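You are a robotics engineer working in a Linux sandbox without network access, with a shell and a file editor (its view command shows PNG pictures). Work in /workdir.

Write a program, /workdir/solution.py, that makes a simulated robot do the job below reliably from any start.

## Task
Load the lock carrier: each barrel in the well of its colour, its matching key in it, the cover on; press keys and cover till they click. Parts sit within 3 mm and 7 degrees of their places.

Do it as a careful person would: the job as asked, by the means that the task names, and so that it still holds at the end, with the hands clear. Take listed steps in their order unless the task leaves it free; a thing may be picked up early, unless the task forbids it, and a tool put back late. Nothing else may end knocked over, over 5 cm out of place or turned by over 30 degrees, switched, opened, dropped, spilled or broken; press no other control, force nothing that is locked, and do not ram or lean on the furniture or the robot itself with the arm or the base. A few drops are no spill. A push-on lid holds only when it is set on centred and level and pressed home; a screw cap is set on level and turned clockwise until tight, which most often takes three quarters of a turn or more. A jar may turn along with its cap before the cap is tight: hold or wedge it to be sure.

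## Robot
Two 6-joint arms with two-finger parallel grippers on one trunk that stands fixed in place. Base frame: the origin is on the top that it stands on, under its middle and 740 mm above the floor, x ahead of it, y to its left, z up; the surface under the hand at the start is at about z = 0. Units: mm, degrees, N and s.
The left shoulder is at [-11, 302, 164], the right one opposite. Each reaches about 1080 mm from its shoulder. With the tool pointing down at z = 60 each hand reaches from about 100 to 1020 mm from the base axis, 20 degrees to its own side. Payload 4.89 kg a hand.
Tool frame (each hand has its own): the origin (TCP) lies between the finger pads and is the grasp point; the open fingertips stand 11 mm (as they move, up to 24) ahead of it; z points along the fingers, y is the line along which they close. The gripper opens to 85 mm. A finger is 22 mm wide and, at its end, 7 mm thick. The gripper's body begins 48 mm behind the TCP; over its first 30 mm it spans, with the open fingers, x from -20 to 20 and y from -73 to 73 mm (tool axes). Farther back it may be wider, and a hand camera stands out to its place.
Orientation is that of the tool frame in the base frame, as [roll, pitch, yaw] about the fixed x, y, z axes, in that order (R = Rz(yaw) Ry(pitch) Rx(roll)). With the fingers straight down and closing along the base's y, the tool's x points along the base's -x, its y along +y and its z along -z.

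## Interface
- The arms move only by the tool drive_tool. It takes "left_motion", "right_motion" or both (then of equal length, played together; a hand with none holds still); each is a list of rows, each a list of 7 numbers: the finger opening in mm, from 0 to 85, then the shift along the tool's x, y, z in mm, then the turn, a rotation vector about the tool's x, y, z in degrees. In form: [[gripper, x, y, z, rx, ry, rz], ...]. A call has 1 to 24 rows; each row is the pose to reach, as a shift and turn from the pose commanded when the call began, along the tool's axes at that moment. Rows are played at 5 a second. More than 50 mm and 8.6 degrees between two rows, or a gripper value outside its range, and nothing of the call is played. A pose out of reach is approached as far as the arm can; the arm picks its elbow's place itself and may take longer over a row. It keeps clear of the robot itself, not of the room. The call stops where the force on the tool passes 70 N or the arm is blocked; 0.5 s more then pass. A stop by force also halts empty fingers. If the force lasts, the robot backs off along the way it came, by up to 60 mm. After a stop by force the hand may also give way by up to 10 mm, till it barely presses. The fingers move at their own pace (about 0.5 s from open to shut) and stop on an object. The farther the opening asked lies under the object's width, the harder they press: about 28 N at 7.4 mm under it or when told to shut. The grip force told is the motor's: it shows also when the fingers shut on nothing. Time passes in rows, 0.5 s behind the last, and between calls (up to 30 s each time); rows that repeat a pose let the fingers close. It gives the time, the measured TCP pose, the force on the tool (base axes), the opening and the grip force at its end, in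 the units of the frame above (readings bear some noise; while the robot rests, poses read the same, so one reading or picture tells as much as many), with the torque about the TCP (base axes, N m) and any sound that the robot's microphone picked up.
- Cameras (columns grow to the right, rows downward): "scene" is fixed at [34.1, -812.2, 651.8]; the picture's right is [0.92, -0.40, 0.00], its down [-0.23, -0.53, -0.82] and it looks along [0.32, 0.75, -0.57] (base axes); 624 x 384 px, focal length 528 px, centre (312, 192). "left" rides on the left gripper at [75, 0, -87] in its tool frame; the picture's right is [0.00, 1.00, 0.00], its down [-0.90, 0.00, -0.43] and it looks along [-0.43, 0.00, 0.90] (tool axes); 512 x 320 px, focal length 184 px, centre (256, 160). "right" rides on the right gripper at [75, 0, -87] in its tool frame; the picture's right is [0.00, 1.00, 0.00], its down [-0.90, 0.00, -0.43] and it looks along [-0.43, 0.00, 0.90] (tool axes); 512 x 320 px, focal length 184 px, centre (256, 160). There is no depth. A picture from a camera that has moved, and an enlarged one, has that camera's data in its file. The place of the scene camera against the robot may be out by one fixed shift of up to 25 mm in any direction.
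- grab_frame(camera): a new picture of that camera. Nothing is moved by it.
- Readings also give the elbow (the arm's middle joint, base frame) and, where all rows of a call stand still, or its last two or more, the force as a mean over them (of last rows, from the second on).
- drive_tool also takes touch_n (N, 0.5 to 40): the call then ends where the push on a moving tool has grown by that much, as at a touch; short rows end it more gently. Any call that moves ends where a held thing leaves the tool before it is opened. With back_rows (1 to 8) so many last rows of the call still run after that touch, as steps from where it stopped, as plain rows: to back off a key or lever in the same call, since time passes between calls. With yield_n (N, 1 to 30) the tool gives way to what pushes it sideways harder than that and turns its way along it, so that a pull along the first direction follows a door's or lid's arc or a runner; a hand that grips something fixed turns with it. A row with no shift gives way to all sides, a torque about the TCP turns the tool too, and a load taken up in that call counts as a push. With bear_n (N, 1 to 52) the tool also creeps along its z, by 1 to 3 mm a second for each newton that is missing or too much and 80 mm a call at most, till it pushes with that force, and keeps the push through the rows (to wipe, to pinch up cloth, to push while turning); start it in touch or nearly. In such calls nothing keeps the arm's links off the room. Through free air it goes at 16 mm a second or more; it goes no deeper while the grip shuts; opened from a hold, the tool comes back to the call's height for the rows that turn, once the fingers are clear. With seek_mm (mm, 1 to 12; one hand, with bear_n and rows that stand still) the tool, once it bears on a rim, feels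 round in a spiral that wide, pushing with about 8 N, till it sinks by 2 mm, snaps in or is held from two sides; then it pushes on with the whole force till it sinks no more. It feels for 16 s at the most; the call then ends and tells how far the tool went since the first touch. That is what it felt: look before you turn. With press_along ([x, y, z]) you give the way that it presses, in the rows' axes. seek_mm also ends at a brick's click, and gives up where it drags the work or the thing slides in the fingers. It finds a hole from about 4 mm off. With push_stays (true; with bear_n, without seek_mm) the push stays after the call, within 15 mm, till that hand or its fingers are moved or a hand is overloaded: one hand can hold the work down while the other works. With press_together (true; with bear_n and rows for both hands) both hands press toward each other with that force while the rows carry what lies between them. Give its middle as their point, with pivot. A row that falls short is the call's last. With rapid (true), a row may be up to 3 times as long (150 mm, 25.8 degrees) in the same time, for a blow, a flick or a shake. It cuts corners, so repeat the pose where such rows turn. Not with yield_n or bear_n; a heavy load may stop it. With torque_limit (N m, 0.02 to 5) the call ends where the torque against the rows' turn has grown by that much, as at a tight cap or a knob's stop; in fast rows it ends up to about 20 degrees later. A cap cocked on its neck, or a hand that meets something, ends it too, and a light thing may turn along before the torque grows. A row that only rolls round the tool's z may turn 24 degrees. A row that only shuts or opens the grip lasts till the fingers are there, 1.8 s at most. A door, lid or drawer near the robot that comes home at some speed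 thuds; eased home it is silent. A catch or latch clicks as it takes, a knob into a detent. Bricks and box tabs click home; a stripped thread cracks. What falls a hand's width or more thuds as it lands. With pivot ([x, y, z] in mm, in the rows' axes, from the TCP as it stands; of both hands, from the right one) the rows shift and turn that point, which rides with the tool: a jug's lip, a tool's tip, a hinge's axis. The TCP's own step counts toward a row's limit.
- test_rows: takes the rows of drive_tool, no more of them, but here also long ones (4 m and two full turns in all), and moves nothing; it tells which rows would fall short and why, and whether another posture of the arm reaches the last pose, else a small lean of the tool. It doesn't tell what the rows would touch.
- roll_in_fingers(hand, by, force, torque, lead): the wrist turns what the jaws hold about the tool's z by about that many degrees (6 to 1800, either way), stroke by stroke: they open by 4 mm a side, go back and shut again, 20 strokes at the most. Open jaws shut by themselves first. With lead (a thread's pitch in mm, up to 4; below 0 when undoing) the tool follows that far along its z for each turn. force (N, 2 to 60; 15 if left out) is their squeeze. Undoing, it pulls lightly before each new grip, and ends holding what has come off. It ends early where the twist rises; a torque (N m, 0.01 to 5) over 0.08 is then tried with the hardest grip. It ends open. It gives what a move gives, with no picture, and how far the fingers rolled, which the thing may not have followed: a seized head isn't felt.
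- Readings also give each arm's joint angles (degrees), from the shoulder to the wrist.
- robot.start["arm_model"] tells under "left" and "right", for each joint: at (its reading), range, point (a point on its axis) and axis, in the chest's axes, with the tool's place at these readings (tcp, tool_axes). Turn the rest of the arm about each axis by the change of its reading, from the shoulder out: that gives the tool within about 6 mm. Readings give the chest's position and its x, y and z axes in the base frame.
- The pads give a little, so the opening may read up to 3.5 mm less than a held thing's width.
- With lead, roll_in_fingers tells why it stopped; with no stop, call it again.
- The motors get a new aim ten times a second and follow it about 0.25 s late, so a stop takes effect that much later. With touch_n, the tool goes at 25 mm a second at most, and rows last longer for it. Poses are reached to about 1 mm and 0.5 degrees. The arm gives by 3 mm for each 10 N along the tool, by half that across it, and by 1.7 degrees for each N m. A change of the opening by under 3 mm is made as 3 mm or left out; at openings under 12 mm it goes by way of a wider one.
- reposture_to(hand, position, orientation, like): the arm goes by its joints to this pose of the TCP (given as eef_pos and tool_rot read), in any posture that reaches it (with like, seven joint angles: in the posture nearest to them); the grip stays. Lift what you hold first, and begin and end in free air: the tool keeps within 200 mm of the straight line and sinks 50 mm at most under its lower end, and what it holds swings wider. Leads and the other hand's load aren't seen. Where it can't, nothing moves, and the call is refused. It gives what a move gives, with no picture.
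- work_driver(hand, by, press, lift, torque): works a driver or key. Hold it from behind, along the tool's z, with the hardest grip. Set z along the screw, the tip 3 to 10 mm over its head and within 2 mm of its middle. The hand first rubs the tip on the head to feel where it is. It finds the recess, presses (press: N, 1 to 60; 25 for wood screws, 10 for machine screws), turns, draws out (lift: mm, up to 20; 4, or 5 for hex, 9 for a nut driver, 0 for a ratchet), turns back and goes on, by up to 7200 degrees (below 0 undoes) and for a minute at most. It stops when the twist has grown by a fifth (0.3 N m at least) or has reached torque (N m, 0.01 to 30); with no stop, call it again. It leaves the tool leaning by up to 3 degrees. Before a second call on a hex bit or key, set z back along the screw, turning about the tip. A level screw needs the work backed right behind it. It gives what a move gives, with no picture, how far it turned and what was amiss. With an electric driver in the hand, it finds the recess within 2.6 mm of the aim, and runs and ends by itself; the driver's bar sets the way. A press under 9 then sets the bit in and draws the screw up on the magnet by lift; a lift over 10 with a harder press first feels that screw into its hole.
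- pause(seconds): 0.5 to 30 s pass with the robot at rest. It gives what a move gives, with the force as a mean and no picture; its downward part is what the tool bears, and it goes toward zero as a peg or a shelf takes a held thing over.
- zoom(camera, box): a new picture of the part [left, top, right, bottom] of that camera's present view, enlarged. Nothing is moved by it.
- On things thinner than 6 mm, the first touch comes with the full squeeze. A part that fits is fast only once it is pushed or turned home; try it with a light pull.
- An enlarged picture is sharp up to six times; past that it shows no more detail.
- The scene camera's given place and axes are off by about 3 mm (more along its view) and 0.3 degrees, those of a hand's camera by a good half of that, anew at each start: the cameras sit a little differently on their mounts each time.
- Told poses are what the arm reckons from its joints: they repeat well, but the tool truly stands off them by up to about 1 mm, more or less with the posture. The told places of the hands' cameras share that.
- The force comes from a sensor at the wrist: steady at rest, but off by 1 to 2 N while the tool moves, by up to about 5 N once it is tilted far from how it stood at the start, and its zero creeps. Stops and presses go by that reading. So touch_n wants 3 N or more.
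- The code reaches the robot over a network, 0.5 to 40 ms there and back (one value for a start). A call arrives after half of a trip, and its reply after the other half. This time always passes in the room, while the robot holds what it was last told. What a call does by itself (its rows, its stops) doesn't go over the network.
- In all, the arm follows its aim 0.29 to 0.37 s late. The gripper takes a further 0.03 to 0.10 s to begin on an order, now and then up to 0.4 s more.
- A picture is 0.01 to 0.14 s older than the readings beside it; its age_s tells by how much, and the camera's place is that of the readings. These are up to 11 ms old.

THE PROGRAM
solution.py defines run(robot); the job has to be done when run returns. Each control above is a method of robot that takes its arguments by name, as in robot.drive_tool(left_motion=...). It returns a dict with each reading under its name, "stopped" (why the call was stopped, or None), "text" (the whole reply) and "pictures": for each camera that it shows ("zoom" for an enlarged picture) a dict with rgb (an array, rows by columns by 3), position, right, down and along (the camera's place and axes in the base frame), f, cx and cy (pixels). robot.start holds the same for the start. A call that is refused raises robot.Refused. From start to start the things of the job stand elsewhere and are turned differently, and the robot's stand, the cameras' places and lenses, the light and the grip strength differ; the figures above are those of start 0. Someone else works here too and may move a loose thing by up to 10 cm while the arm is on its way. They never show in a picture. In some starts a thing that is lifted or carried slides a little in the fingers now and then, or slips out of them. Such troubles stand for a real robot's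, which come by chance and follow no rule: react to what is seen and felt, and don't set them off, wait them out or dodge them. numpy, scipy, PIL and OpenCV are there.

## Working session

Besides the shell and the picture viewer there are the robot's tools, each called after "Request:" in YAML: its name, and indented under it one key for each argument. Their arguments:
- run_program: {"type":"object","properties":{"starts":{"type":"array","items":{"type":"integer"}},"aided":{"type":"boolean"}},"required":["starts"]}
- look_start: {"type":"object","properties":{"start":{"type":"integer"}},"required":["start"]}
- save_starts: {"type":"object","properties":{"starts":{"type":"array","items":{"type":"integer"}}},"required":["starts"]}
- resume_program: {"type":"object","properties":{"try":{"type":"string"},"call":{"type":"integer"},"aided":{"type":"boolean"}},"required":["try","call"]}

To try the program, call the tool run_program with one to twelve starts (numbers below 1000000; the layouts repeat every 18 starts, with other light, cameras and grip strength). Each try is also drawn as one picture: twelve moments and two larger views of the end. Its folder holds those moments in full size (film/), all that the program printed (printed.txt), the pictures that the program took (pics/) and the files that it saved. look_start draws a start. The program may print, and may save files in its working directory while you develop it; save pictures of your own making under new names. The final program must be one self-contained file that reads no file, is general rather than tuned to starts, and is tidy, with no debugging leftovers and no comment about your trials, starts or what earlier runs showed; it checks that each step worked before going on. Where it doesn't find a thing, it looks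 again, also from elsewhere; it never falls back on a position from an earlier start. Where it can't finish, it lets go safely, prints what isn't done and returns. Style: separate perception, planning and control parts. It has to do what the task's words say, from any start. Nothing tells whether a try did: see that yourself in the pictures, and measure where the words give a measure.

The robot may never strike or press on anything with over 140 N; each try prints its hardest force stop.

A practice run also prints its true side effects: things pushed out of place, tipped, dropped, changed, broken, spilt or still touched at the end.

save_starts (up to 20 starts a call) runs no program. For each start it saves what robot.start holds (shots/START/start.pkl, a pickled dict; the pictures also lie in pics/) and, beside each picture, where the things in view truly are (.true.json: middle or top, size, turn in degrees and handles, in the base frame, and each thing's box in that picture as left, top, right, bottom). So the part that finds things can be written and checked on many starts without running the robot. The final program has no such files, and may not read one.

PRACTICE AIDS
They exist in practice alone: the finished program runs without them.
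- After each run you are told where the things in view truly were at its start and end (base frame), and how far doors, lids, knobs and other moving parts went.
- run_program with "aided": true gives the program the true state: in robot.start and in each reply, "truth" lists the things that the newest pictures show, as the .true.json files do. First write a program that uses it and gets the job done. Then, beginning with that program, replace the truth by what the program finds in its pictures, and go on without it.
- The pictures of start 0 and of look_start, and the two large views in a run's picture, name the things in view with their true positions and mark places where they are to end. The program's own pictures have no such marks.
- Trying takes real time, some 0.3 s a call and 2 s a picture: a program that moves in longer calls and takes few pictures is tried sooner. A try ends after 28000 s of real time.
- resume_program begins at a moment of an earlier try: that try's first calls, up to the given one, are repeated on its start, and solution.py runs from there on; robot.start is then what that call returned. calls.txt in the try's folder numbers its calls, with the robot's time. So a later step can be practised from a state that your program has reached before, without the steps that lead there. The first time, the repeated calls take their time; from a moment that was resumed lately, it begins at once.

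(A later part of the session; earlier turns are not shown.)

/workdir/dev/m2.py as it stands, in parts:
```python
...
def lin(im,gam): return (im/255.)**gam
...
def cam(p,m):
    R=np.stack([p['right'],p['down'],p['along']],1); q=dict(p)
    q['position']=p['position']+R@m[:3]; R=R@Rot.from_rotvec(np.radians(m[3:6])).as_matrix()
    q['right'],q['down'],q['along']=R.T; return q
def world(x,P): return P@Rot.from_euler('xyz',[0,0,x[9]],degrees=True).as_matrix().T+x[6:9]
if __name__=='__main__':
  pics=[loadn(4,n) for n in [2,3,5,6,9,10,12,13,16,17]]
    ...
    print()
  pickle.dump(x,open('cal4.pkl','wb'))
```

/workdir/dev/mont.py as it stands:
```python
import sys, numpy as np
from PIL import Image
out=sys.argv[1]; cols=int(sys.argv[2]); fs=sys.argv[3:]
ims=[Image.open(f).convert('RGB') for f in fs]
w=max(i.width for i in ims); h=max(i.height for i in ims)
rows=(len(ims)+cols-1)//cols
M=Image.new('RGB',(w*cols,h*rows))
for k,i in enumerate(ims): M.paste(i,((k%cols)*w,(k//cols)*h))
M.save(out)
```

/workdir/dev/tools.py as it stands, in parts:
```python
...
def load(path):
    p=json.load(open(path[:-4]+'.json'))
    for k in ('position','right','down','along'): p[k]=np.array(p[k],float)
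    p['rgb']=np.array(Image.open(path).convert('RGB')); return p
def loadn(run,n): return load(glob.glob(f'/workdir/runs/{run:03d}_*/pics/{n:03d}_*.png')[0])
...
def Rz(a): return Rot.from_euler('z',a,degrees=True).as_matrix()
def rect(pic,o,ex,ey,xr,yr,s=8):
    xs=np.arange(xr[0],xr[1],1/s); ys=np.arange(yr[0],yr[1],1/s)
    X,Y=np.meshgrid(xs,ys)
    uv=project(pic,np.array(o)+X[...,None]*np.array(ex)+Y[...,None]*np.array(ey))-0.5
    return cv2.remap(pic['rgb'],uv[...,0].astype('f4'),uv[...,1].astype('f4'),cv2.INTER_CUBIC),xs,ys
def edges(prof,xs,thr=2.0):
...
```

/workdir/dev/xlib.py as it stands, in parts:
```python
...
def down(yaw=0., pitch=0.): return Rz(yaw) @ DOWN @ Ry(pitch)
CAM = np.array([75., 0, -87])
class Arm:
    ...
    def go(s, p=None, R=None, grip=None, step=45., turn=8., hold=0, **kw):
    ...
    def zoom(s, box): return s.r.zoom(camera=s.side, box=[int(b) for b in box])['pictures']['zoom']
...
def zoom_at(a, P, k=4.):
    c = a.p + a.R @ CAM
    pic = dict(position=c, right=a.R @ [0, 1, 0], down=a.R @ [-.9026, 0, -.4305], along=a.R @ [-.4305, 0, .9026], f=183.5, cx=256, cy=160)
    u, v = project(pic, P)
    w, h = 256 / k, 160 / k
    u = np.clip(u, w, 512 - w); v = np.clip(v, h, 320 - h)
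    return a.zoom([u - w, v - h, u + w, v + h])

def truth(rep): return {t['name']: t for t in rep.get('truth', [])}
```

```bash
cd /workdir; cat > dev/m3.py <<'E'
from m2 import *
x=pickle.load(open('cal4.pkl','rb'))
def P(n,run=4):
    p=cam(loadn(run,n),x); p['raw']=p['rgb']; p['rgb']=(lin(p['rgb'],2.2)*255).astype('f4'); return p
def line(p,a,b,w,thr):
    a=np.array(a,float);b=np.array(b,float);L=np.linalg.norm(b-a);e=(b-a)/L
    w=np.array(w,float); im,xs,ys=rect(p,a,e,w/np.linalg.norm(w),(0,L),(-np.linalg.norm(w),np.linalg.norm(w)),8)
    return np.array(edges(im.mean(0),xs,thr))
def grid(p,o,ex,ey,xr,yr,s,step=5):
    q=dict(p); q['rgb']=p['raw']; im,xs,ys=rect(q,o,ex,ey,xr,yr,s); im=im.copy()
    for v in np.arange(np.ceil(xr[0]/step)*step,xr[1],step):
        for u in np.arange(np.ceil(yr[0]/step)*step,yr[1],step):
            cv2.circle(im,(int((v-xr[0])*s),int((u-yr[0])*s)),2 if v==0 or u==0 else 1,(255,0,255),-1)
    return im
if __name__=='__main__':
    R=Rz(x[9]); o=x[6:9]*[1,1,0]
    W=lambda v:o+R@np.array(v,float)
    for n in [2,5,12,16]:
        print(n,'plate y',line(P(n),W([0,-55,16]),W([0,55,16]),R[:,0]*3,.5)-55)
        print(n,'plate x',line(P(n),W([-135,35,16]),W([135,35,16]),R[:,0+1]*3,2)-135)
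    for n in [6,17]: print(n,'block y',line(P(n),W([0,-35,34]),W([0,35,34]),R[:,0]*3,.25)-35)
    for n in [2,12,5,16]: print(n,'block x',line(P(n),W([-125,10,34]),W([125,10,34]),R[:,1]*5,.25)[[0,1,2,-3,-2,-1]]-125)
    print('patch',line(P(2),W([18,-50,16]),W([18,-20,16]),R[:,0]*8,1)-50,line(P(16),W([18,-50,16]),W([18,-20,16]),R[:,0]*8,1)-50,line(P(10),W([18,-50,16]),W([18,-20,16]),R[:,0]*8,1)-50)
    B=Rz(-159); ims=[]
    for n in [21,23,26]:
        ims.append(grid(P(n),[350,87,50],B[:,1],B[:,0],(-22,22),(-16,16),11))
    ims2=[grid(P(23),np.array([350,87,9])+B[:,0]*5,B[:,1],[0,0,-1],(-22,22),(-48,8),11),grid(P(26),np.array([350,87,9])-B[:,1]*16.5,B[:,0],[0,0,-1],(-22,22),(-48,8),11)]
    q=loadn(4,60); q=cam(q,x); q['raw']=q['rgb']
    ims2.append(grid(q,[330.2,-150.3,150.6],[1,0,0],[0,0,-1],(-22,22),(0,56),11))
    Image.fromarray(np.vstack([np.hstack(ims),np.hstack(ims2)])).save('../pics/m1.png')
    for n in [21,23,26]:
        p=P(n); c=np.array([350,87,50])
        print(n,'y',line(p,c-B[:,1]*22,c+B[:,1]*22,B[:,0]*.6,1.2)-22,'x',line(p,c+B[:,1]*8-B[:,0]*12,c+B[:,1]*8+B[:,0]*12,B[:,1]*1,1.2)-12,'tail',line(p,c-B[:,1]*6-B[:,0]*12,c-B[:,1]*6+B[:,0]*12,B[:,1]*3,1.2)-12)
    V=Rz(15); c=np.array([422,253,37.]); ims=[]
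    for n in [33,29]:
        p=P(n)
        print(n,'cover top x',line(p,c+[0,0,28]-V[:,0]*130+V[:,1]*20,c+[0,0,28]+V[:,0]*130+V[:,1]*20,V[:,1]*6,1.0)-130)
        print(n,'cover top y',line(p,c+[0,0,28]+V[:,0]*95-V[:,1]*60,c+[0,0,28]+V[:,0]*95+V[:,1]*60,V[:,0]*6,1.0)-60)
    for n in [34,30,37,41]:
        p=P(n)
        print(n,'handle x',line(p,c+[0,0,7]-V[:,0]*45-V[:,1]*39,c+[0,0,7]+V[:,0]*45-V[:,1]*39,V[:,1]*3,1.0)-45,'y',line(p,c+[0,0,7]+V[:,0]*20-V[:,1]*65,c+[0,0,7]+V[:,0]*20-V[:,1]*15,V[:,0]*8,.6)-65)
    q=cam(loadn(5,int(os.path.basename(sorted(glob.glob('../runs/005_start0/pics/*zoom.png'))[0])[:3])),x)
    fs=sorted(glob.glob('../runs/005_start0/pics/*zoom.png')); ims=[]
    for f,t in zip(fs,[(330.1,-250.8,250.1),(330.4,-249.9,250.1),(329.2,-249.4,249.8),(330.7,-250.1,249.9)]):
        q=cam(load(f),x); q['raw']=(255*(q['rgb']/255)**.6).astype('u1'); ims.append(grid(q,t,[-1,0,0],[0,0,1],(-100,100) if len(ims) in(0,3) else (-70,110),(-30,230),2,10))
    Image.fromarray(np.hstack(ims)).save('../pics/m2.png')
E
cd dev; python3 m3.py
```

```text
2 plate y [-54.28 -52.55 -50.78 -49.35 -48.76 -48.26 -46.34 -44.79 -32.91 -30.68
 -26.04  -0.62  23.51  26.09  37.39  44.93  48.61  49.4   50.04  51.43
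  53.21]
2 plate x [-128.5  -125.87 -124.39  124.56]
5 plate y [-54.62 -51.8  -50.43 -48.88 -48.53 -44.24 -43.58 -41.8    3.1   10.32
  11.42  13.31  24.07  41.75  45.24  47.27  48.45  49.57  51.68  53.74
  54.24]
5 plate x [-124.22  124.52]
12 plate y [-54.77 -53.59 -52.56 -50.77 -49.66 -48.54 -47.6  -46.85 -44.72 -31.02
 -30.21 -25.62  -9.99   1.61  26.25  34.31  43.48  45.    47.07  48.03
  48.36  49.78  50.45  53.15  54.33]
12 plate x [-124.48 -106.63   94.58  124.61]
16 plate y [-54.49 -53.91 -51.97 -48.41 -46.94 -44.53 -36.98 -28.55 -12.87   1.6
   2.8   39.9   42.67  44.47  46.2   47.93  53.24  53.92]
16 plate x [-124.53 -113.64  -84.8   -73.81  -45.07  -34.25   -5.37    5.41    7.13
   34.39   45.18   74.04   84.85  113.86  124.65]
6 block y [-34.47 -33.62 -32.95 -32.23 -30.79 -29.82 -29.15 -28.02 -27.04 -26.2
 -25.5  -23.91 -22.77 -19.8  -18.46 -16.27 -15.55 -14.26 -13.53 -12.63
 -11.96 -10.14  -9.46  -8.58  -7.59  -5.4   -0.35   0.33   2.6    3.14
   4.62   8.97   9.85  12.33  15.91  16.41  17.3   18.14  22.45  23.39
  24.17  29.06  34.12]
17 block y [-34.06 -23.88 -20.59 -18.39 -17.88 -16.95 -15.73 -13.09 -12.65 -10.59
  -7.86  -5.66  -3.47  -2.85  -2.31  -1.3    4.69   9.67  10.25  10.94
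  11.56  12.81  13.92  16.84  18.3   19.1   22.77  23.35  24.12  25.94
  26.62  27.39  28.48  29.78  30.34  30.9   31.45  32.99  33.92  34.56]
2 block x [-124.77 -123.86 -123.49  121.18  122.6   123.7 ]
12 block x [-124.6  -122.36 -120.95  122.16  123.19  124.65]
5 block x [-124.57 -123.63 -121.44  121.94  122.84  124.47]
16 block x [-124.11 -123.01 -121.44  122.57  123.48  124.47]
patch [-48.88 -48.42 -47.59 -46.89 -44.85 -43.47 -41.87 -33.19 -32.91 -31.5
 -28.88 -25.62 -21.5  -20.38] [-48.31 -46.93 -43.46 -41.98 -41.3  -40.71 -37.42 -32.77 -30.95 -28.54
 -20.37] [-49.71 -48.33 -47.11 -46.42 -45.78 -44.6  -43.42 -41.43 -38.93 -38.04
 -35.99 -33.71 -32.77 -32.01 -31.04 -28.8  -25.55 -22.35 -20.29]
21 y [-18.36 -17.54 -15.53   2.1    3.13   4.26  11.41  11.98  12.9   14.23
  15.25  17.05  18.78  20.87] x [-7.7  -6.05 -5.43 -3.81 -2.34 -1.08  2.14  3.36  6.38  7.11  8.96 10.83] tail [-4.52  5.35]
23 y [-21.53 -20.75 -19.01 -18.04 -17.22 -15.71 -14.9  -13.95 -12.69 -10.03
  -5.67  -0.85   1.9    2.94   3.72   4.13   5.85   8.81   9.5   10.31
  11.6   13.03  14.02  15.08  16.68  17.4   19.32  20.5   21.7 ] x [-11.42  -9.73  -7.53  -6.06  -4.69  -4.13  -2.41  -1.37  -0.59   0.13
   3.36   4.8    5.97   7.09   9.09] tail [-4.27  3.99  5.52]
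26 y [-19.21 -15.69 -14.59 -14.12 -13.28 -11.24 -10.54  -9.86  -7.89  -3.14
   2.23   3.35  11.79  13.42  14.5   15.44  16.87  17.74  19.99  21.04] x [-9.38 -7.93 -6.02 -4.41 -3.96 -2.31 -1.08  2.15  3.34  4.37  5.49  6.02
  7.07  8.03  8.93  9.97] tail [-8.64 -6.92 -4.53 -3.42 -2.45  1.64  3.07  5.31  8.07 10.48]
33 cover top x [  2.01   2.61   3.48   3.86   6.18   7.28   7.77   8.45   9.5   11.3
  13.52  14.81  16.5   18.93  20.39  22.65  24.12  25.72  34.03  36.23
  43.04  51.47  53.95  56.08  57.47  58.    58.65  59.23  59.83  60.48
 111.89 116.32]
33 cover top y [-57.9  -32.09 -28.58 -25.42 -22.21 -21.69  34.85  36.73  37.64  37.96
  39.43  42.17  42.61  44.47  46.51]
29 cover top x [-100.92    2.2     2.74    4.55   29.5    30.09   30.71   33.     36.61
   38.41   38.94   41.85   45.72   47.45   52.34   55.01   55.56   56.29
   56.87   57.47   59.48  101.09  101.93  102.77]
29 cover top y [-36.1  -34.71 -28.37 -26.47 -21.77 -20.5   38.74  41.14  46.53  49.18]
34 handle x [-34.92 -34.01  33.23  34.23  39.34  39.93] y [-62.32 -60.37 -59.99 -56.76 -53.87 -53.17 -52.15 -51.54 -50.09 -48.7
 -46.38 -45.5  -44.62 -30.73 -28.79 -28.11 -23.14]
30 handle x [-44.18 -35.14 -34.28  32.94  33.86  35.51  37.28  44.42] y [-60.49 -54.52 -53.03 -51.46 -48.2  -46.19 -45.32 -44.45 -31.4  -30.7
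 -29.66 -28.7  -27.99 -27.35 -22.94]
37 handle x [-35.13 -34.04  24.86  25.45  33.15  33.93  38.99] y [-64.38 -63.75 -63.3  -61.76 -60.88 -59.82 -58.92 -55.63 -54.11 -53.51
 -52.77 -46.55 -45.26 -44.44 -30.64 -29.88 -25.89 -25.23 -24.36 -23.68
 -22.84 -21.49 -20.39]
41 handle x [-41.49 -35.29 -33.79  32.07  33.13  34.25  36.38  38.21  38.91  42.82] y [-62.1  -60.91 -58.86 -57.96 -56.38 -55.83 -54.98 -52.9  -51.62 -49.89
 -46.16 -45.25 -43.51 -32.46 -31.7  -30.83 -29.52 -28.8  -27.99 -27.19
 -26.44 -26.12 -25.2  -24.39 -23.76 -22.21 -21.36 -20.42 -19.36 -17.77
 -17.09 -16.55 -15.44]
```

View /workdir/pics/m1.png

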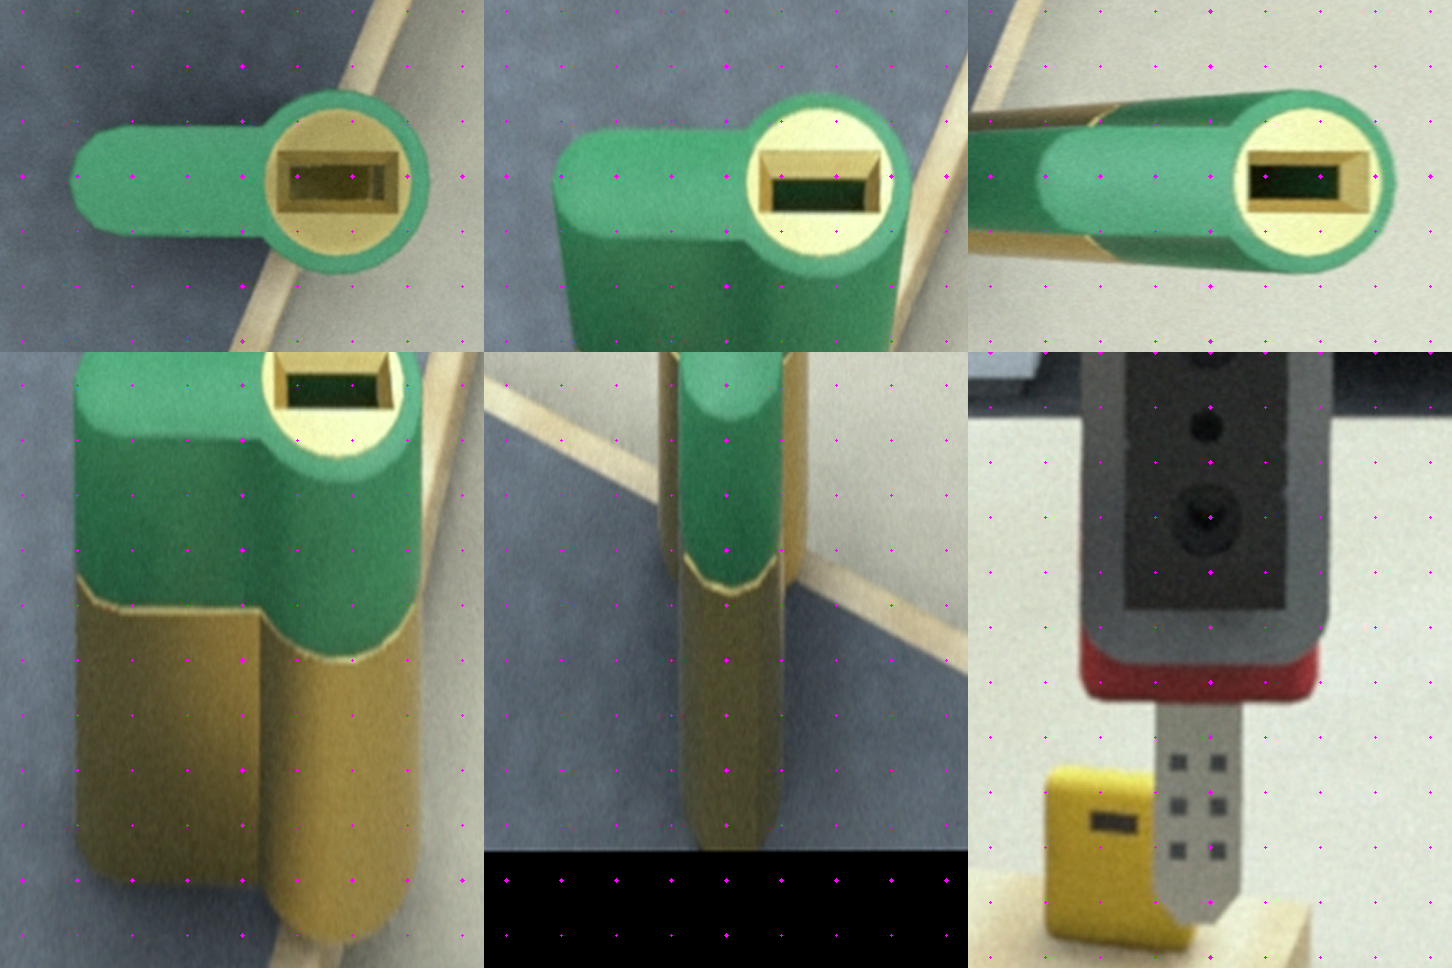

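View /workdir/pics/m2.png

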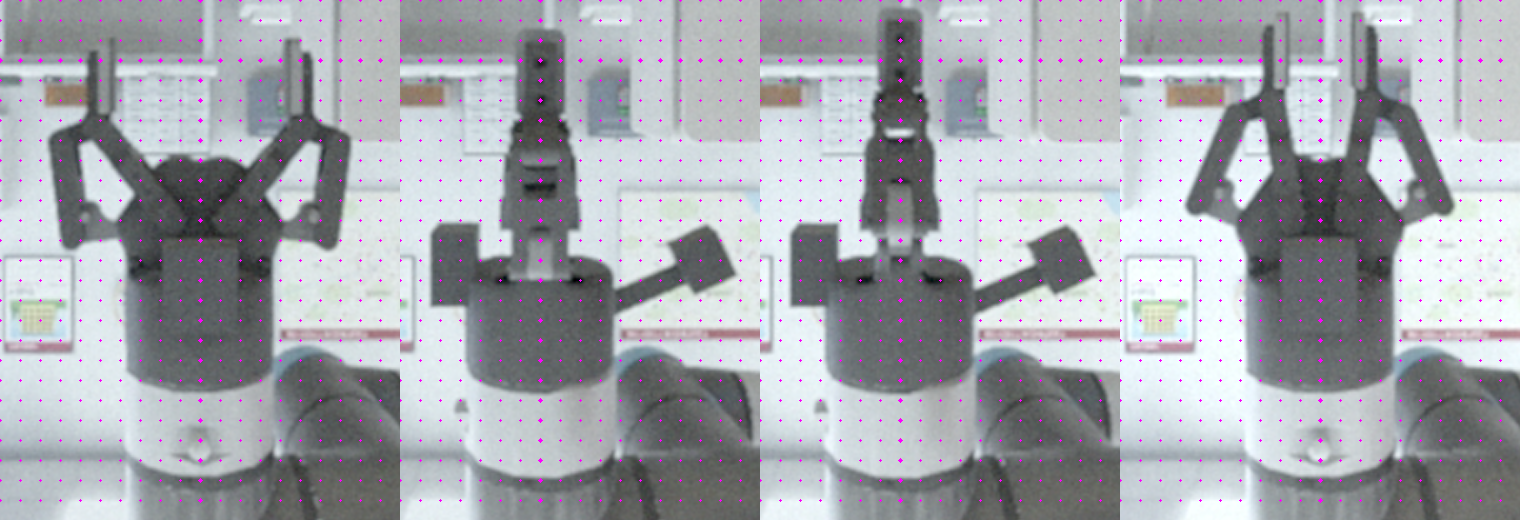

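```bash
cd /workdir; cat > dev/x4.py <<'E'
def look(a, P, yaw, dist, pitch=0., k=3.):
    R = down(yaw, pitch)
    al = R @ [-.4305, 0, .9026]
    a.go(np.array(P) - al * dist - R @ CAM, R)
    return zoom_at(a, P, k)
def run(robot):
    L = Arm(robot, 'left'); R = Arm(robot, 'right')
    T = truth(robot.start)
    def tr(rep): T.update(truth(rep))
    R.go([330, -400, 320], down(0))
    for y in (180, -30):
        L.go([330, y, 320], down(0, 8))
        tr(robot.grab_frame(camera='left'))
        tr(robot.zoom(camera='left', box=[128, 25, 384, 185]))
    c = T['lock carrier']['centre']
    look(L, [c[0] + 15, c[1], 30], 0, 260, 10, 2)
    for n in ['white', 'yellow', 'red'] + [k.split()[0] for k, t in T.items() if 'lock barrel' in k and t['tilt'] > 20 and k.split()[0] not in ('white', 'yellow', 'red')]:
        if n + ' lock barrel' in T:
            b = T[n + ' lock barrel']['centre']
            look(L, b, 0 if b[0] > 260 else -70, 220, 8, 4)
    b = T['clear carrier cover']['centre']
    look(L, b, 0 if b[0] > 260 else -70, 280, 15, 2)
    L.go([400, 200, 320], down(0))
    R.go([350, -290, 300], down(0, 8))
    tr(robot.grab_frame(camera='right'))
    tr(robot.zoom(camera='right', box=[128, 25, 384, 185]))
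    look(R, [c[0] + 15, c[1], 30], 0, 260, 10, 2)
    look(R, T['white door key']['centre'], 0, 220, 8, 4)
    json.dump(T, open('truth.json', 'w'))
E
cat dev/xlib.py dev/x4.py > solution.py
```

```text
(no output)
```

Request:
run_program:
  starts: [20,22,25,28]
  aided: true

```text
start 20: the program ran to its end; ended at 20 s after 25 calls; force stops 0; side effects: none; picture: runs/006_start20/film.png
truly, at the start (base frame, mm): lock carrier middle [243.0, -145.0, 17.0], turned 169.0 degrees; red lock barrel middle [348.0, 160.0, 30.0], turned 39.0 degrees; blue lock barrel middle [227.0, 159.0, 30.0], turned 109.0 degrees; green lock barrel middle [371.0, -8.0, 21.0], turned 177.0 degrees; yellow lock barrel middle [467.0, 163.0, 16.0], turned -83.0 degrees; purple lock barrel middle [221.0, 79.0, 30.0], turned 34.0 degrees; white lock barrel middle [435.0, 23.0, 21.0], turned -22.0 degrees; red door key middle [326.0, -339.0, 32.0], turned -89.0 degrees; blue door key middle [270.0, -340.0, 32.0], turned -89.0 degrees; green door key middle [215.0, -385.0, 32.0], turned -89.0 degrees; yellow door key middle [327.0, -383.0, 32.0], turned -89.0 degrees; purple door key middle [214.0, -341.0, 32.0], turned -89.0 degrees; white door key middle [271.0, -384.0, 32.0], turned -89.0 degrees; clear carrier cover middle [310.0, 227.0, 56.0], turned 5.0 degrees; lock carrier leaflet middle [587.0, -93.0, 133.0], turned -95.0 degrees; staple strip middle [840.0, -21.0, 148.0], turned 90.0 degrees
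truly, at the end (base frame, mm): lock carrier middle [243.0, -145.0, 17.0], turned 169.0 degrees; red lock barrel middle [348.0, 160.0, 30.0], turned 39.0 degrees; blue lock barrel middle [227.0, 159.0, 30.0], turned 109.0 degrees; green lock barrel middle [371.0, -8.0, 21.0], turned 177.0 degrees; yellow lock barrel middle [467.0, 163.0, 16.0], turned -83.0 degrees; purple lock barrel middle [221.0, 79.0, 30.0], turned 34.0 degrees; white lock barrel middle [435.0, 23.0, 21.0], turned -22.0 degrees; red door key middle [326.0, -339.0, 32.0], turned -89.0 degrees; blue door key middle [270.0, -340.0, 32.0], turned -89.0 degrees; green door key middle [215.0, -385.0, 32.0], turned -89.0 degrees; yellow door key middle [327.0, -383.0, 32.0], turned -89.0 degrees; purple door key middle [214.0, -341.0, 32.0], turned -89.0 degrees; white door key middle [271.0, -384.0, 32.0], turned -89.0 degrees; clear carrier cover middle [310.0, 227.0, 56.0], turned 5.0 degrees; key board middle [270.0, -362.0, 15.0], turned -89.0 degrees; barrel board middle [316.0, 169.0, 5.0], turned -85.0 degrees

start 22: the program ran to its end; ended at 19 s after 25 calls; force stops 0; side effects: none; picture: runs/006_start22/film.png
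truly, at the start (base frame, mm): lock carrier middle [335.0, -123.0, 17.0], turned 40.0 degrees; blue lock barrel middle [205.0, 167.0, 30.0], turned 146.0 degrees; green lock barrel middle [189.0, 55.0, 30.0], turned -142.0 degrees; yellow lock barrel middle [439.0, 51.0, 7.0], turned -11.0 degrees; purple lock barrel middle [236.0, 37.0, 30.0], turned 174.0 degrees; white lock barrel middle [390.0, 136.0, 30.0], turned -78.0 degrees; red door key middle [383.0, -321.0, 32.0], turned -89.0 degrees; blue door key middle [327.0, -322.0, 32.0], turned -89.0 degrees; green door key middle [271.0, -367.0, 32.0], turned -89.0 degrees; yellow door key middle [383.0, -365.0, 32.0], turned -89.0 degrees; purple door key middle [271.0, -323.0, 32.0], turned -89.0 degrees; white door key middle [327.0, -366.0, 32.0], turned -89.0 degrees; clear carrier cover middle [364.0, 227.0, 37.0], turned -3.0 degrees; heavy stapler lever middle [811.0, 100.0, 370.0], turned to -0.0 degrees (shut 0.0, open 72.0); staple strip middle [830.0, 100.0, 240.0], turned 90.0 degrees; lock carrier leaflet middle [600.0, -137.0, 133.0], turned -94.0 degrees
truly, at the end (base frame, mm): lock carrier middle [335.0, -123.0, 17.0], turned 40.0 degrees; red lock barrel middle [340.0, 27.0, 21.0], turned -140.0 degrees; blue lock barrel middle [205.0, 167.0, 30.0], turned 146.0 degrees; green lock barrel middle [189.0, 55.0, 30.0], turned -142.0 degrees; yellow lock barrel middle [439.0, 51.0, 7.0], turned -11.0 degrees; purple lock barrel middle [236.0, 37.0, 30.0], turned 174.0 degrees; white lock barrel middle [390.0, 136.0, 30.0], turned -78.0 degrees; red door key middle [383.0, -321.0, 32.0], turned -89.0 degrees; blue door key middle [327.0, -322.0, 32.0], turned -89.0 degrees; green door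 key middle [271.0, -367.0, 32.0], turned -89.0 degrees; yellow door key middle [383.0, -365.0, 32.0], turned -89.0 degrees; purple door key middle [271.0, -323.0, 32.0], turned -89.0 degrees; white door key middle [327.0, -366.0, 32.0], turned -89.0 degrees; clear carrier cover middle [364.0, 227.0, 37.0], turned -3.0 degrees; key board middle [327.0, -344.0, 15.0], turned -89.0 degrees; barrel board middle [280.0, 134.0, 5.0], turned -78.0 degrees
truly, parts that move: heavy stapler lever turns from 0 (shut) to 72 (open) degrees: -0 at the start, -0 to -0 on the way, -0 at the end

start 25: the program ran to its end; ended at 23 s after 27 calls; force stops 0; side effects: none; picture: runs/006_start25/film.png
truly, at the start (base frame, mm): lock carrier middle [289.0, -143.0, 17.0], turned 169.0 degrees; red lock barrel middle [200.0, 58.0, 30.0], turned 128.0 degrees; blue lock barrel middle [459.0, 27.0, 7.0], turned 71.0 degrees; green lock barrel middle [270.0, 94.0, 30.0], turned -117.0 degrees; yellow lock barrel middle [364.0, -8.0, 21.0], turned 8.0 degrees; purple lock barrel middle [410.0, 99.0, 30.0], turned -1.0 degrees; white lock barrel middle [276.0, 15.0, 7.0], turned 7.0 degrees; red door key middle [383.0, -279.0, 32.0], turned -68.0 degrees; blue door key middle [331.0, -300.0, 32.0], turned -68.0 degrees; green door key middle [295.0, -361.0, 32.0], turned -68.0 degrees; yellow door key middle [399.0, -320.0, 32.0], turned -68.0 degrees; purple door key middle [279.0, -320.0, 32.0], turned -68.0 degrees; white door key middle [347.0, -341.0, 32.0], turned -68.0 degrees; clear carrier cover middle [328.0, 196.0, 37.0], turned -12.0 degrees; lock carrier leaflet middle [588.0, -170.0, 133.0], turned -91.0 degrees; heavy stapler lever middle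 [811.0, 100.0, 370.0], turned to -0.0 degrees (shut 0.0, open 72.0)
truly, at the end (base frame, mm): lock carrier middle [289.0, -143.0, 17.0], turned 169.0 degrees; red lock barrel middle [200.0, 58.0, 30.0], turned 128.0 degrees; blue lock barrel middle [459.0, 27.0, 7.0], turned 71.0 degrees; green lock barrel middle [270.0, 94.0, 30.0], turned -117.0 degrees; yellow lock barrel middle [364.0, -8.0, 21.0], turned 8.0 degrees; purple lock barrel middle [410.0, 99.0, 30.0], turned -1.0 degrees; white lock barrel middle [276.0, 15.0, 7.0], turned 7.0 degrees; red door key middle [383.0, -279.0, 32.0], turned -68.0 degrees; blue door key middle [331.0, -300.0, 32.0], turned -68.0 degrees; green door key middle [295.0, -361.0, 32.0], turned -68.0 degrees; yellow door key middle [399.0, -320.0, 32.0], turned -68.0 degrees; purple door key middle [279.0, -320.0, 32.0], turned -68.0 degrees; white door key middle [347.0, -341.0, 32.0], turned -68.0 degrees; clear carrier cover middle [328.0, 196.0, 37.0], turned -12.0 degrees; key board middle [339.0, -320.0, 15.0], turned -68.0 degrees; lock carrier leaflet middle [588.0, -170.0, 133.0], turned -91.0 degrees
truly, parts that move: heavy stapler lever turns from 0 (shut) to 72 (open) degrees: -0 at the start, -0 to -0 on the way, -0 at the end

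start 28: the program ran to its end; ended at 21 s after 25 calls; force stops 0; side effects: none; picture: runs/006_start28/film.png
truly, at the start (base frame, mm): lock carrier middle [281.0, -145.0, 17.0], turned -159.0 degrees; red lock barrel middle [355.0, 80.0, 30.0], turned -94.0 degrees; blue lock barrel middle [404.0, -16.0, 21.0], turned 60.0 degrees; green lock barrel middle [256.0, 68.0, 30.0], turned 175.0 degrees; yellow lock barrel middle [427.0, 105.0, 30.0], turned 144.0 degrees; purple lock barrel middle [381.0, 160.0, 30.0], turned -43.0 degrees; white lock barrel middle [194.0, 106.0, 30.0], turned -55.0 degrees; red door key middle [308.0, -298.0, 32.0], turned -84.0 degrees; blue door key middle [253.0, -303.0, 32.0], turned -84.0 degrees; green door key middle [201.0, -353.0, 32.0], turned -84.0 degrees; yellow door key middle [313.0, -341.0, 32.0], turned -84.0 degrees; purple door key middle [197.0, -309.0, 32.0], turned -84.0 degrees; white door key middle [257.0, -347.0, 32.0], turned -84.0 degrees; clear carrier cover middle [277.0, 208.0, 56.0], turned 20.0 degrees; lock carrier leaflet middle [588.0, -63.0, 133.0], turned -90.0 degrees; barrel board middle [297.0, 153.0, 5.0], turned -70.0 degrees
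truly, at the end (base frame, mm): lock carrier middle [281.0, -145.0, 17.0], turned -159.0 degrees; red lock barrel middle [355.0, 80.0, 30.0], turned -94.0 degrees; blue lock barrel middle [404.0, -16.0, 21.0], turned 60.0 degrees; green lock barrel middle [256.0, 68.0, 30.0], turned 175.0 degrees; yellow lock barrel middle [427.0, 105.0, 30.0], turned 144.0 degrees; purple lock barrel middle [381.0, 160.0, 30.0], turned -43.0 degrees; white lock barrel middle [194.0, 106.0, 30.0], turned -55.0 degrees; red door key middle [308.0, -298.0, 32.0], turned -84.0 degrees; blue door key middle [253.0, -303.0, 32.0], turned -84.0 degrees; green door key middle [201.0, -353.0, 32.0], turned -84.0 degrees; yellow door key middle [313.0, -341.0, 32.0], turned -84.0 degrees; purple door key middle [197.0, -309.0, 32.0], turned -84.0 degrees; white door key middle [257.0, -347.0, 32.0], turned -84.0 degrees; clear carrier cover middle [277.0, 208.0, 56.0], turned 20.0 degrees; key board middle [255.0, -325.0, 15.0], turned -84.0 degrees; barrel board middle [297.0, 153.0, 5.0], turned -70.0 degrees
```

```bash
cd /workdir; ls runs; ls runs/*start20 runs/*start20/pics/*.png | xargs -n1 basename | tr '\n' ' '; grep -H STOP runs/*/printed.txt | tail
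```

```text
002_start1
003_start0
004_start0
005_start0
006_start20
006_start22
006_start25
006_start28
000_left.png 000_right.png 000_scene.png 003_left.png 004_zoom.png 007_left.png 008_zoom.png 010_zoom.png 012_zoom.png 015_zoom.png 017_zoom.png 019_zoom.png 023_right.png 024_zoom.png 026_zoom.png 028_zoom.png 006_start20: calls.txt film film.png pics printed.txt solution.py truth.json 
```

```bash
cd /workdir; python3 dev/mont.py pics/m1.png 3 runs/006_start20/pics/{003_left,004_zoom,012_zoom}.png runs/006_start20/pics/{015_zoom,019_zoom,028_zoom}.png $(ls runs/006_start25/pics/*.png | grep -v /000 | sed -n '3p;4p;6p;9p;10p;14p')
```

```text
(no output)
```

View /workdir/pics/m1.png

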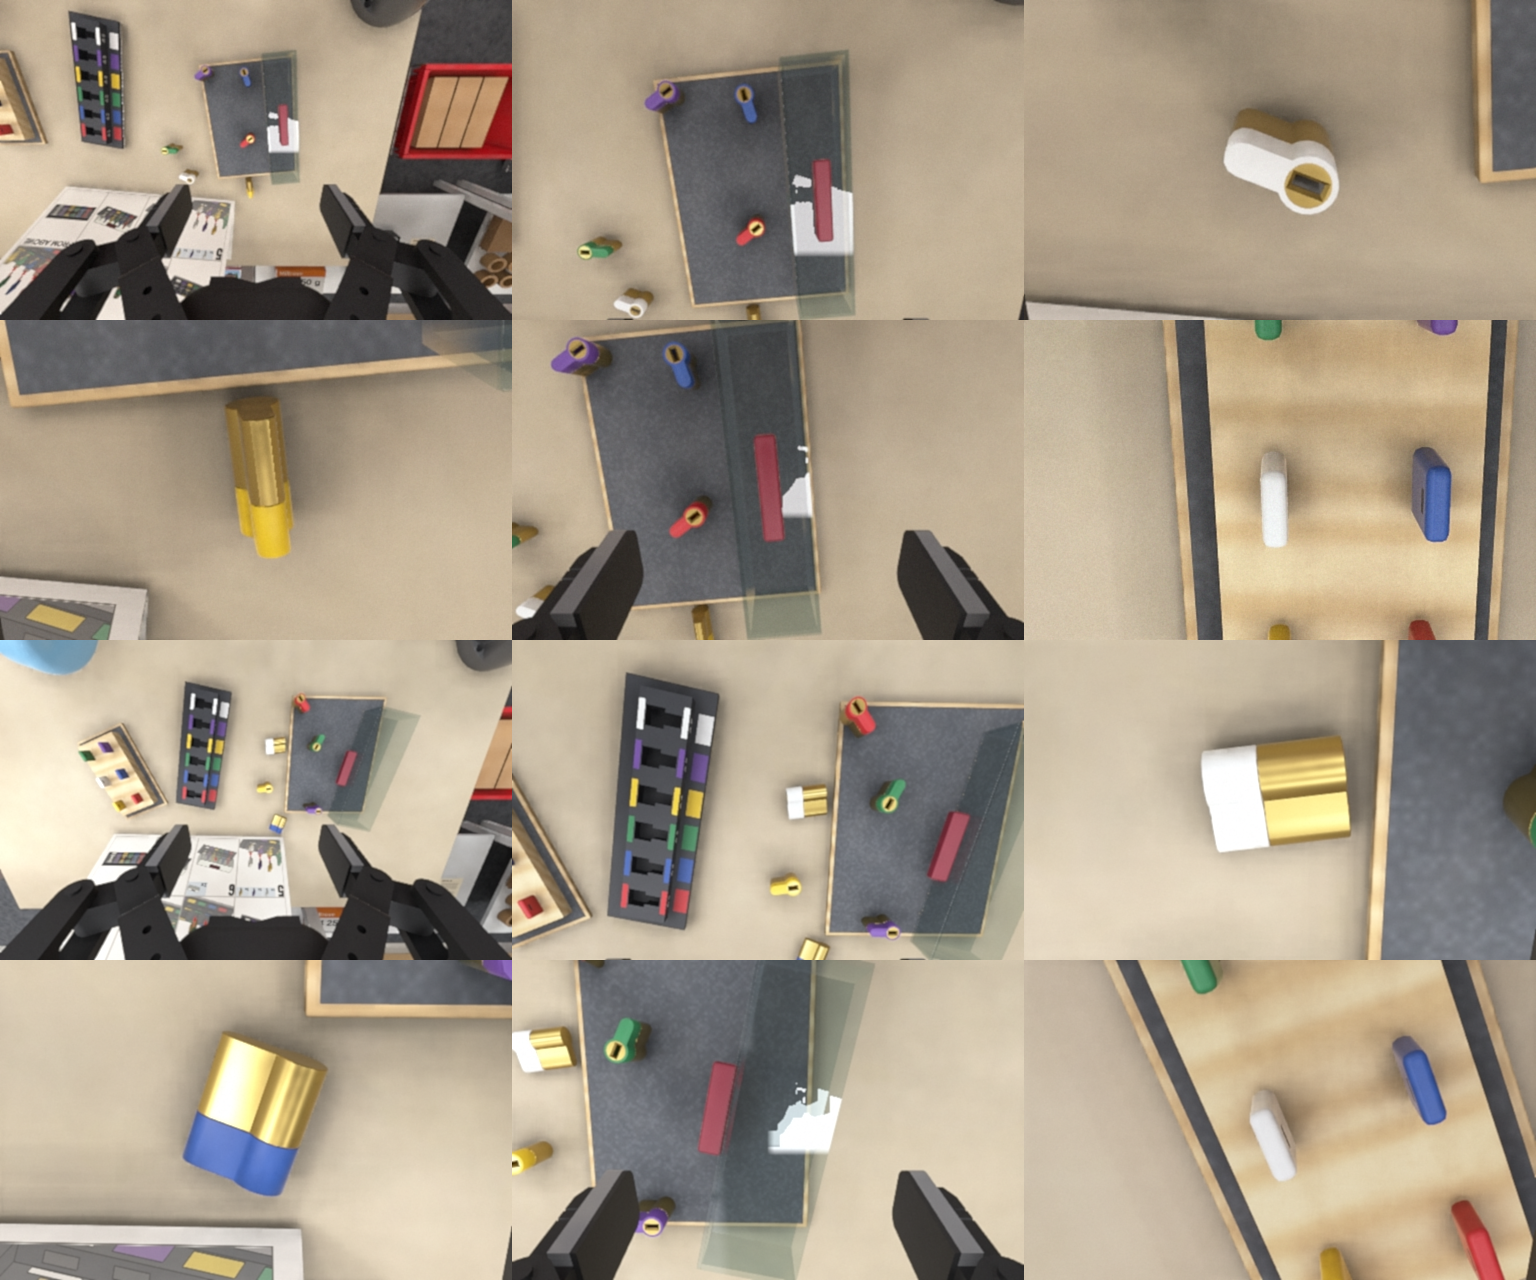

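Request:
run_program:
  starts: [32,33,35,19]
  aided: true

```text
start 32: the program ran to its end; ended at 25 s after 29 calls; force stops 0; side effects: none; picture: runs/007_start32/film.png
truly, at the start (base frame, mm): lock carrier middle [277.0, -119.0, 17.0], turned -134.0 degrees; red lock barrel middle [436.0, -13.0, 21.0], turned 55.0 degrees; blue lock barrel middle [166.0, 149.0, 7.0], turned -94.0 degrees; green lock barrel middle [242.0, 65.0, 30.0], turned -135.0 degrees; yellow lock barrel middle [345.0, 28.0, 21.0], turned -85.0 degrees; purple lock barrel middle [165.0, 83.0, 7.0], turned -85.0 degrees; white lock barrel middle [424.0, 105.0, 30.0], turned -95.0 degrees; red door key middle [333.0, -340.0, 32.0], turned -102.0 degrees; blue door key middle [279.0, -328.0, 32.0], turned -102.0 degrees; yellow door key middle [324.0, -383.0, 32.0], turned -102.0 degrees; purple door key middle [224.0, -316.0, 32.0], turned -102.0 degrees; white door key middle [269.0, -371.0, 32.0], turned -102.0 degrees; clear carrier cover middle [339.0, 228.0, 37.0], turned -163.0 degrees; lock carrier leaflet middle [584.0, 14.0, 133.0], turned -90.0 degrees; heavy stapler lever middle [811.0, 100.0, 370.0], turned to -0.0 degrees (shut 0.0, open 72.0); staple strip middle [840.0, -1.0, 148.0], turned 90.0 degrees
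truly, at the end (base frame, mm): lock carrier middle [277.0, -119.0, 17.0], turned -134.0 degrees; red lock barrel middle [436.0, -13.0, 21.0], turned 55.0 degrees; blue lock barrel middle [166.0, 149.0, 7.0], turned -94.0 degrees; green lock barrel middle [242.0, 65.0, 30.0], turned -135.0 degrees; yellow lock barrel middle [345.0, 28.0, 21.0], turned -85.0 degrees; purple lock barrel middle [165.0, 83.0, 7.0], turned -85.0 degrees; white lock barrel middle [424.0, 105.0, 30.0], turned -95.0 degrees; red door key middle [333.0, -340.0, 32.0], turned -102.0 degrees; blue door key middle [279.0, -328.0, 32.0], turned -102.0 degrees; green door key middle [214.0, -359.0, 32.0], turned -102.0 degrees; yellow door key middle [324.0, -383.0, 32.0], turned -102.0 degrees; purple door key middle [224.0, -316.0, 32.0], turned -102.0 degrees; white door key middle [269.0, -371.0, 32.0], turned -102.0 degrees; clear carrier cover middle [339.0, 228.0, 37.0], turned -163.0 degrees; key board middle [274.0, -350.0, 15.0], turned -102.0 degrees; barrel board middle [320.0, 140.0, 5.0], turned -90.0 degrees
truly, parts that move: heavy stapler lever turns from 0 (shut) to 72 (open) degrees: -0 at the start, -0 to -0 on the way, -0 at the end

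start 33: the program ran to its end; ended at 24 s after 25 calls; force stops 0; side effects: none; picture: runs/007_start33/film.png
truly, at the start (base frame, mm): lock carrier middle [219.0, -9.0, 17.0], turned -139.0 degrees; red lock barrel middle [171.0, 185.0, 7.0], turned -90.0 degrees; blue lock barrel middle [224.0, 238.0, 30.0], turned 2.0 degrees; green lock barrel middle [436.0, 235.0, 30.0], turned 49.0 degrees; yellow lock barrel middle [347.0, 107.0, 7.0], turned 7.0 degrees; purple lock barrel middle [402.0, 81.0, 21.0], turned -98.0 degrees; white lock barrel middle [329.0, 231.0, 30.0], turned -23.0 degrees; red door key middle [322.0, -233.0, 32.0], turned -92.0 degrees; blue door key middle [266.0, -231.0, 32.0], turned -92.0 degrees; green door key middle [208.0, -273.0, 32.0], turned -92.0 degrees; yellow door key middle [320.0, -277.0, 32.0], turned -92.0 degrees; purple door key middle [210.0, -229.0, 32.0], turned -92.0 degrees; white door key middle [264.0, -275.0, 32.0], turned -92.0 degrees; clear carrier cover middle [287.0, 332.0, 37.0], turned 0.0 degrees; heavy stapler lever middle [811.0, 200.0, 370.0], turned to -0.0 degrees (shut 0.0, open 72.0); staple strip middle [830.0, 200.0, 240.0], turned 90.0 degrees
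truly, at the end (base frame, mm): lock carrier middle [219.0, -9.0, 17.0], turned -139.0 degrees; red lock barrel middle [171.0, 185.0, 7.0], turned -90.0 degrees; blue lock barrel middle [224.0, 238.0, 30.0], turned 2.0 degrees; green lock barrel middle [436.0, 235.0, 30.0], turned 49.0 degrees; yellow lock barrel middle [347.0, 107.0, 7.0], turned 7.0 degrees; purple lock barrel middle [402.0, 81.0, 21.0], turned -98.0 degrees; white lock barrel middle [329.0, 231.0, 30.0], turned -23.0 degrees; red door key middle [322.0, -233.0, 32.0], turned -92.0 degrees; blue door key middle [266.0, -231.0, 32.0], turned -92.0 degrees; green door key middle [208.0, -273.0, 32.0], turned -92.0 degrees; yellow door key middle [320.0, -277.0, 32.0], turned -92.0 degrees; purple door key middle [210.0, -229.0, 32.0], turned -92.0 degrees; white door key middle [264.0, -275.0, 32.0], turned -92.0 degrees; clear carrier cover middle [287.0, 332.0, 37.0], turned 0.0 degrees; key board middle [265.0, -253.0, 15.0], turned -92.0 degrees; barrel board middle [320.0, 240.0, 5.0], turned -90.0 degrees
truly, parts that move: heavy stapler lever turns from 0 (shut) to 72 (open) degrees: -0 at the start, -0 to -0 on the way, -0 at the end

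start 35: the program ran to its end; ended at 23 s after 27 calls; force stops 0; side effects: none; picture: runs/007_start35/film.png
truly, at the start (base frame, mm): lock carrier middle [247.0, -103.0, 17.0], turned 5.0 degrees; red lock barrel middle [244.0, 146.0, 30.0], turned -8.0 degrees; blue lock barrel middle [435.0, 80.0, 30.0], turned -57.0 degrees; green lock barrel middle [327.0, -5.0, 21.0], turned -110.0 degrees; yellow lock barrel middle [159.0, 182.0, 7.0], turned -51.0 degrees; purple lock barrel middle [231.0, 18.0, 7.0], turned 20.0 degrees; white lock barrel middle [362.0, 62.0, 30.0], turned -150.0 degrees; red door key middle [362.0, -324.0, 32.0], turned -103.0 degrees; blue door key middle [307.0, -312.0, 32.0], turned -103.0 degrees; green door key middle [243.0, -343.0, 32.0], turned -103.0 degrees; yellow door key middle [352.0, -367.0, 32.0], turned -103.0 degrees; purple door key middle [253.0, -300.0, 32.0], turned -103.0 degrees; white door key middle [298.0, -355.0, 32.0], turned -103.0 degrees; clear carrier cover middle [407.0, 212.0, 37.0], turned 175.0 degrees; heavy stapler lever middle [811.0, 100.0, 370.0], turned to -0.0 degrees (shut 0.0, open 72.0); lock carrier leaflet middle [561.0, -214.0, 133.0], turned -100.0 degrees
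truly, at the end (base frame, mm): lock carrier middle [247.0, -103.0, 17.0], turned 5.0 degrees; red lock barrel middle [244.0, 146.0, 30.0], turned -8.0 degrees; blue lock barrel middle [435.0, 80.0, 30.0], turned -57.0 degrees; green lock barrel middle [327.0, -5.0, 21.0], turned -110.0 degrees; yellow lock barrel middle [159.0, 182.0, 7.0], turned -51.0 degrees; purple lock barrel middle [231.0, 18.0, 7.0], turned 20.0 degrees; white lock barrel middle [362.0, 62.0, 30.0], turned -150.0 degrees; red door key middle [362.0, -324.0, 32.0], turned -103.0 degrees; blue door key middle [307.0, -312.0, 32.0], turned -103.0 degrees; green door key middle [243.0, -343.0, 32.0], turned -103.0 degrees; yellow door key middle [352.0, -367.0, 32.0], turned -103.0 degrees; purple door key middle [253.0, -300.0, 32.0], turned -103.0 degrees; white door key middle [298.0, -355.0, 32.0], turned -103.0 degrees; clear carrier cover middle [407.0, 212.0, 37.0], turned 175.0 degrees; key board middle [303.0, -333.0, 15.0], turned -103.0 degrees; lock carrier leaflet middle [561.0, -214.0, 133.0], turned -100.0 degrees
truly, parts that move: heavy stapler lever turns from 0 (shut) to 72 (open) degrees: -0 at the start, -0 to -0 on the way, -0 at the end

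start 19: the program ran to its end; ended at 21 s after 25 calls; force stops 0; side effects: none; picture: runs/007_start19/film.png
truly, at the start (base frame, mm): lock carrier middle [171.0, -115.0, 17.0], turned 1.0 degrees; red lock barrel middle [290.0, 44.0, 21.0], turned 33.0 degrees; blue lock barrel middle [139.0, 184.0, 30.0], turned -91.0 degrees; green lock barrel middle [193.0, 191.0, 30.0], turned -64.0 degrees; yellow lock barrel middle [347.0, 50.0, 21.0], turned -64.0 degrees; purple lock barrel middle [308.0, 158.0, 30.0], turned -82.0 degrees; white lock barrel middle [362.0, 147.0, 30.0], turned 15.0 degrees; red door key middle [275.0, -229.0, 32.0], turned -71.0 degrees; blue door key middle [222.0, -247.0, 32.0], turned -71.0 degrees; yellow door key middle [289.0, -270.0, 32.0], turned -71.0 degrees; purple door key middle [169.0, -265.0, 32.0], turned -71.0 degrees; white door key middle [236.0, -289.0, 32.0], turned -71.0 degrees; clear carrier cover middle [319.0, 297.0, 37.0], turned 27.0 degrees; heavy stapler lever middle [761.0, 150.0, 370.0], turned to -0.0 degrees (shut 0.0, open 72.0); staple strip middle [780.0, 150.0, 240.0], turned 90.0 degrees; comb binder lever middle [769.0, -580.0, 382.0], turned to -0.0 degrees (shut 0.0, open 72.0)
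truly, at the end (base frame, mm): lock carrier middle [171.0, -115.0, 17.0], turned 1.0 degrees; red lock barrel middle [290.0, 44.0, 21.0], turned 33.0 degrees; blue lock barrel middle [139.0, 184.0, 30.0], turned -91.0 degrees; green lock barrel middle [193.0, 191.0, 30.0], turned -64.0 degrees; yellow lock barrel middle [347.0, 50.0, 21.0], turned -64.0 degrees; purple lock barrel middle [308.0, 158.0, 30.0], turned -82.0 degrees; white lock barrel middle [362.0, 147.0, 30.0], turned 15.0 degrees; red door key middle [275.0, -229.0, 32.0], turned -71.0 degrees; blue door key middle [222.0, -247.0, 32.0], turned -71.0 degrees; green door key middle [183.0, -307.0, 32.0], turned -71.0 degrees; yellow door key middle [289.0, -270.0, 32.0], turned -71.0 degrees; purple door key middle [169.0, -265.0, 32.0], turned -71.0 degrees; white door key middle [236.0, -289.0, 32.0], turned -71.0 degrees; clear carrier cover middle [319.0, 297.0, 37.0], turned 27.0 degrees; key board middle [229.0, -268.0, 15.0], turned -71.0 degrees; lock carrier leaflet middle [541.0, -177.0, 133.0], turned -83.0 degrees
truly, parts that move: heavy stapler lever turns from 0 (shut) to 72 (open) degrees: -0 at the start, -0 to -0 on the way, -0 at the end; comb binder lever turns from 0 (shut) to 72 (open) degrees: -0 at the start, -0 to -0 on the way, -0 at the end
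```

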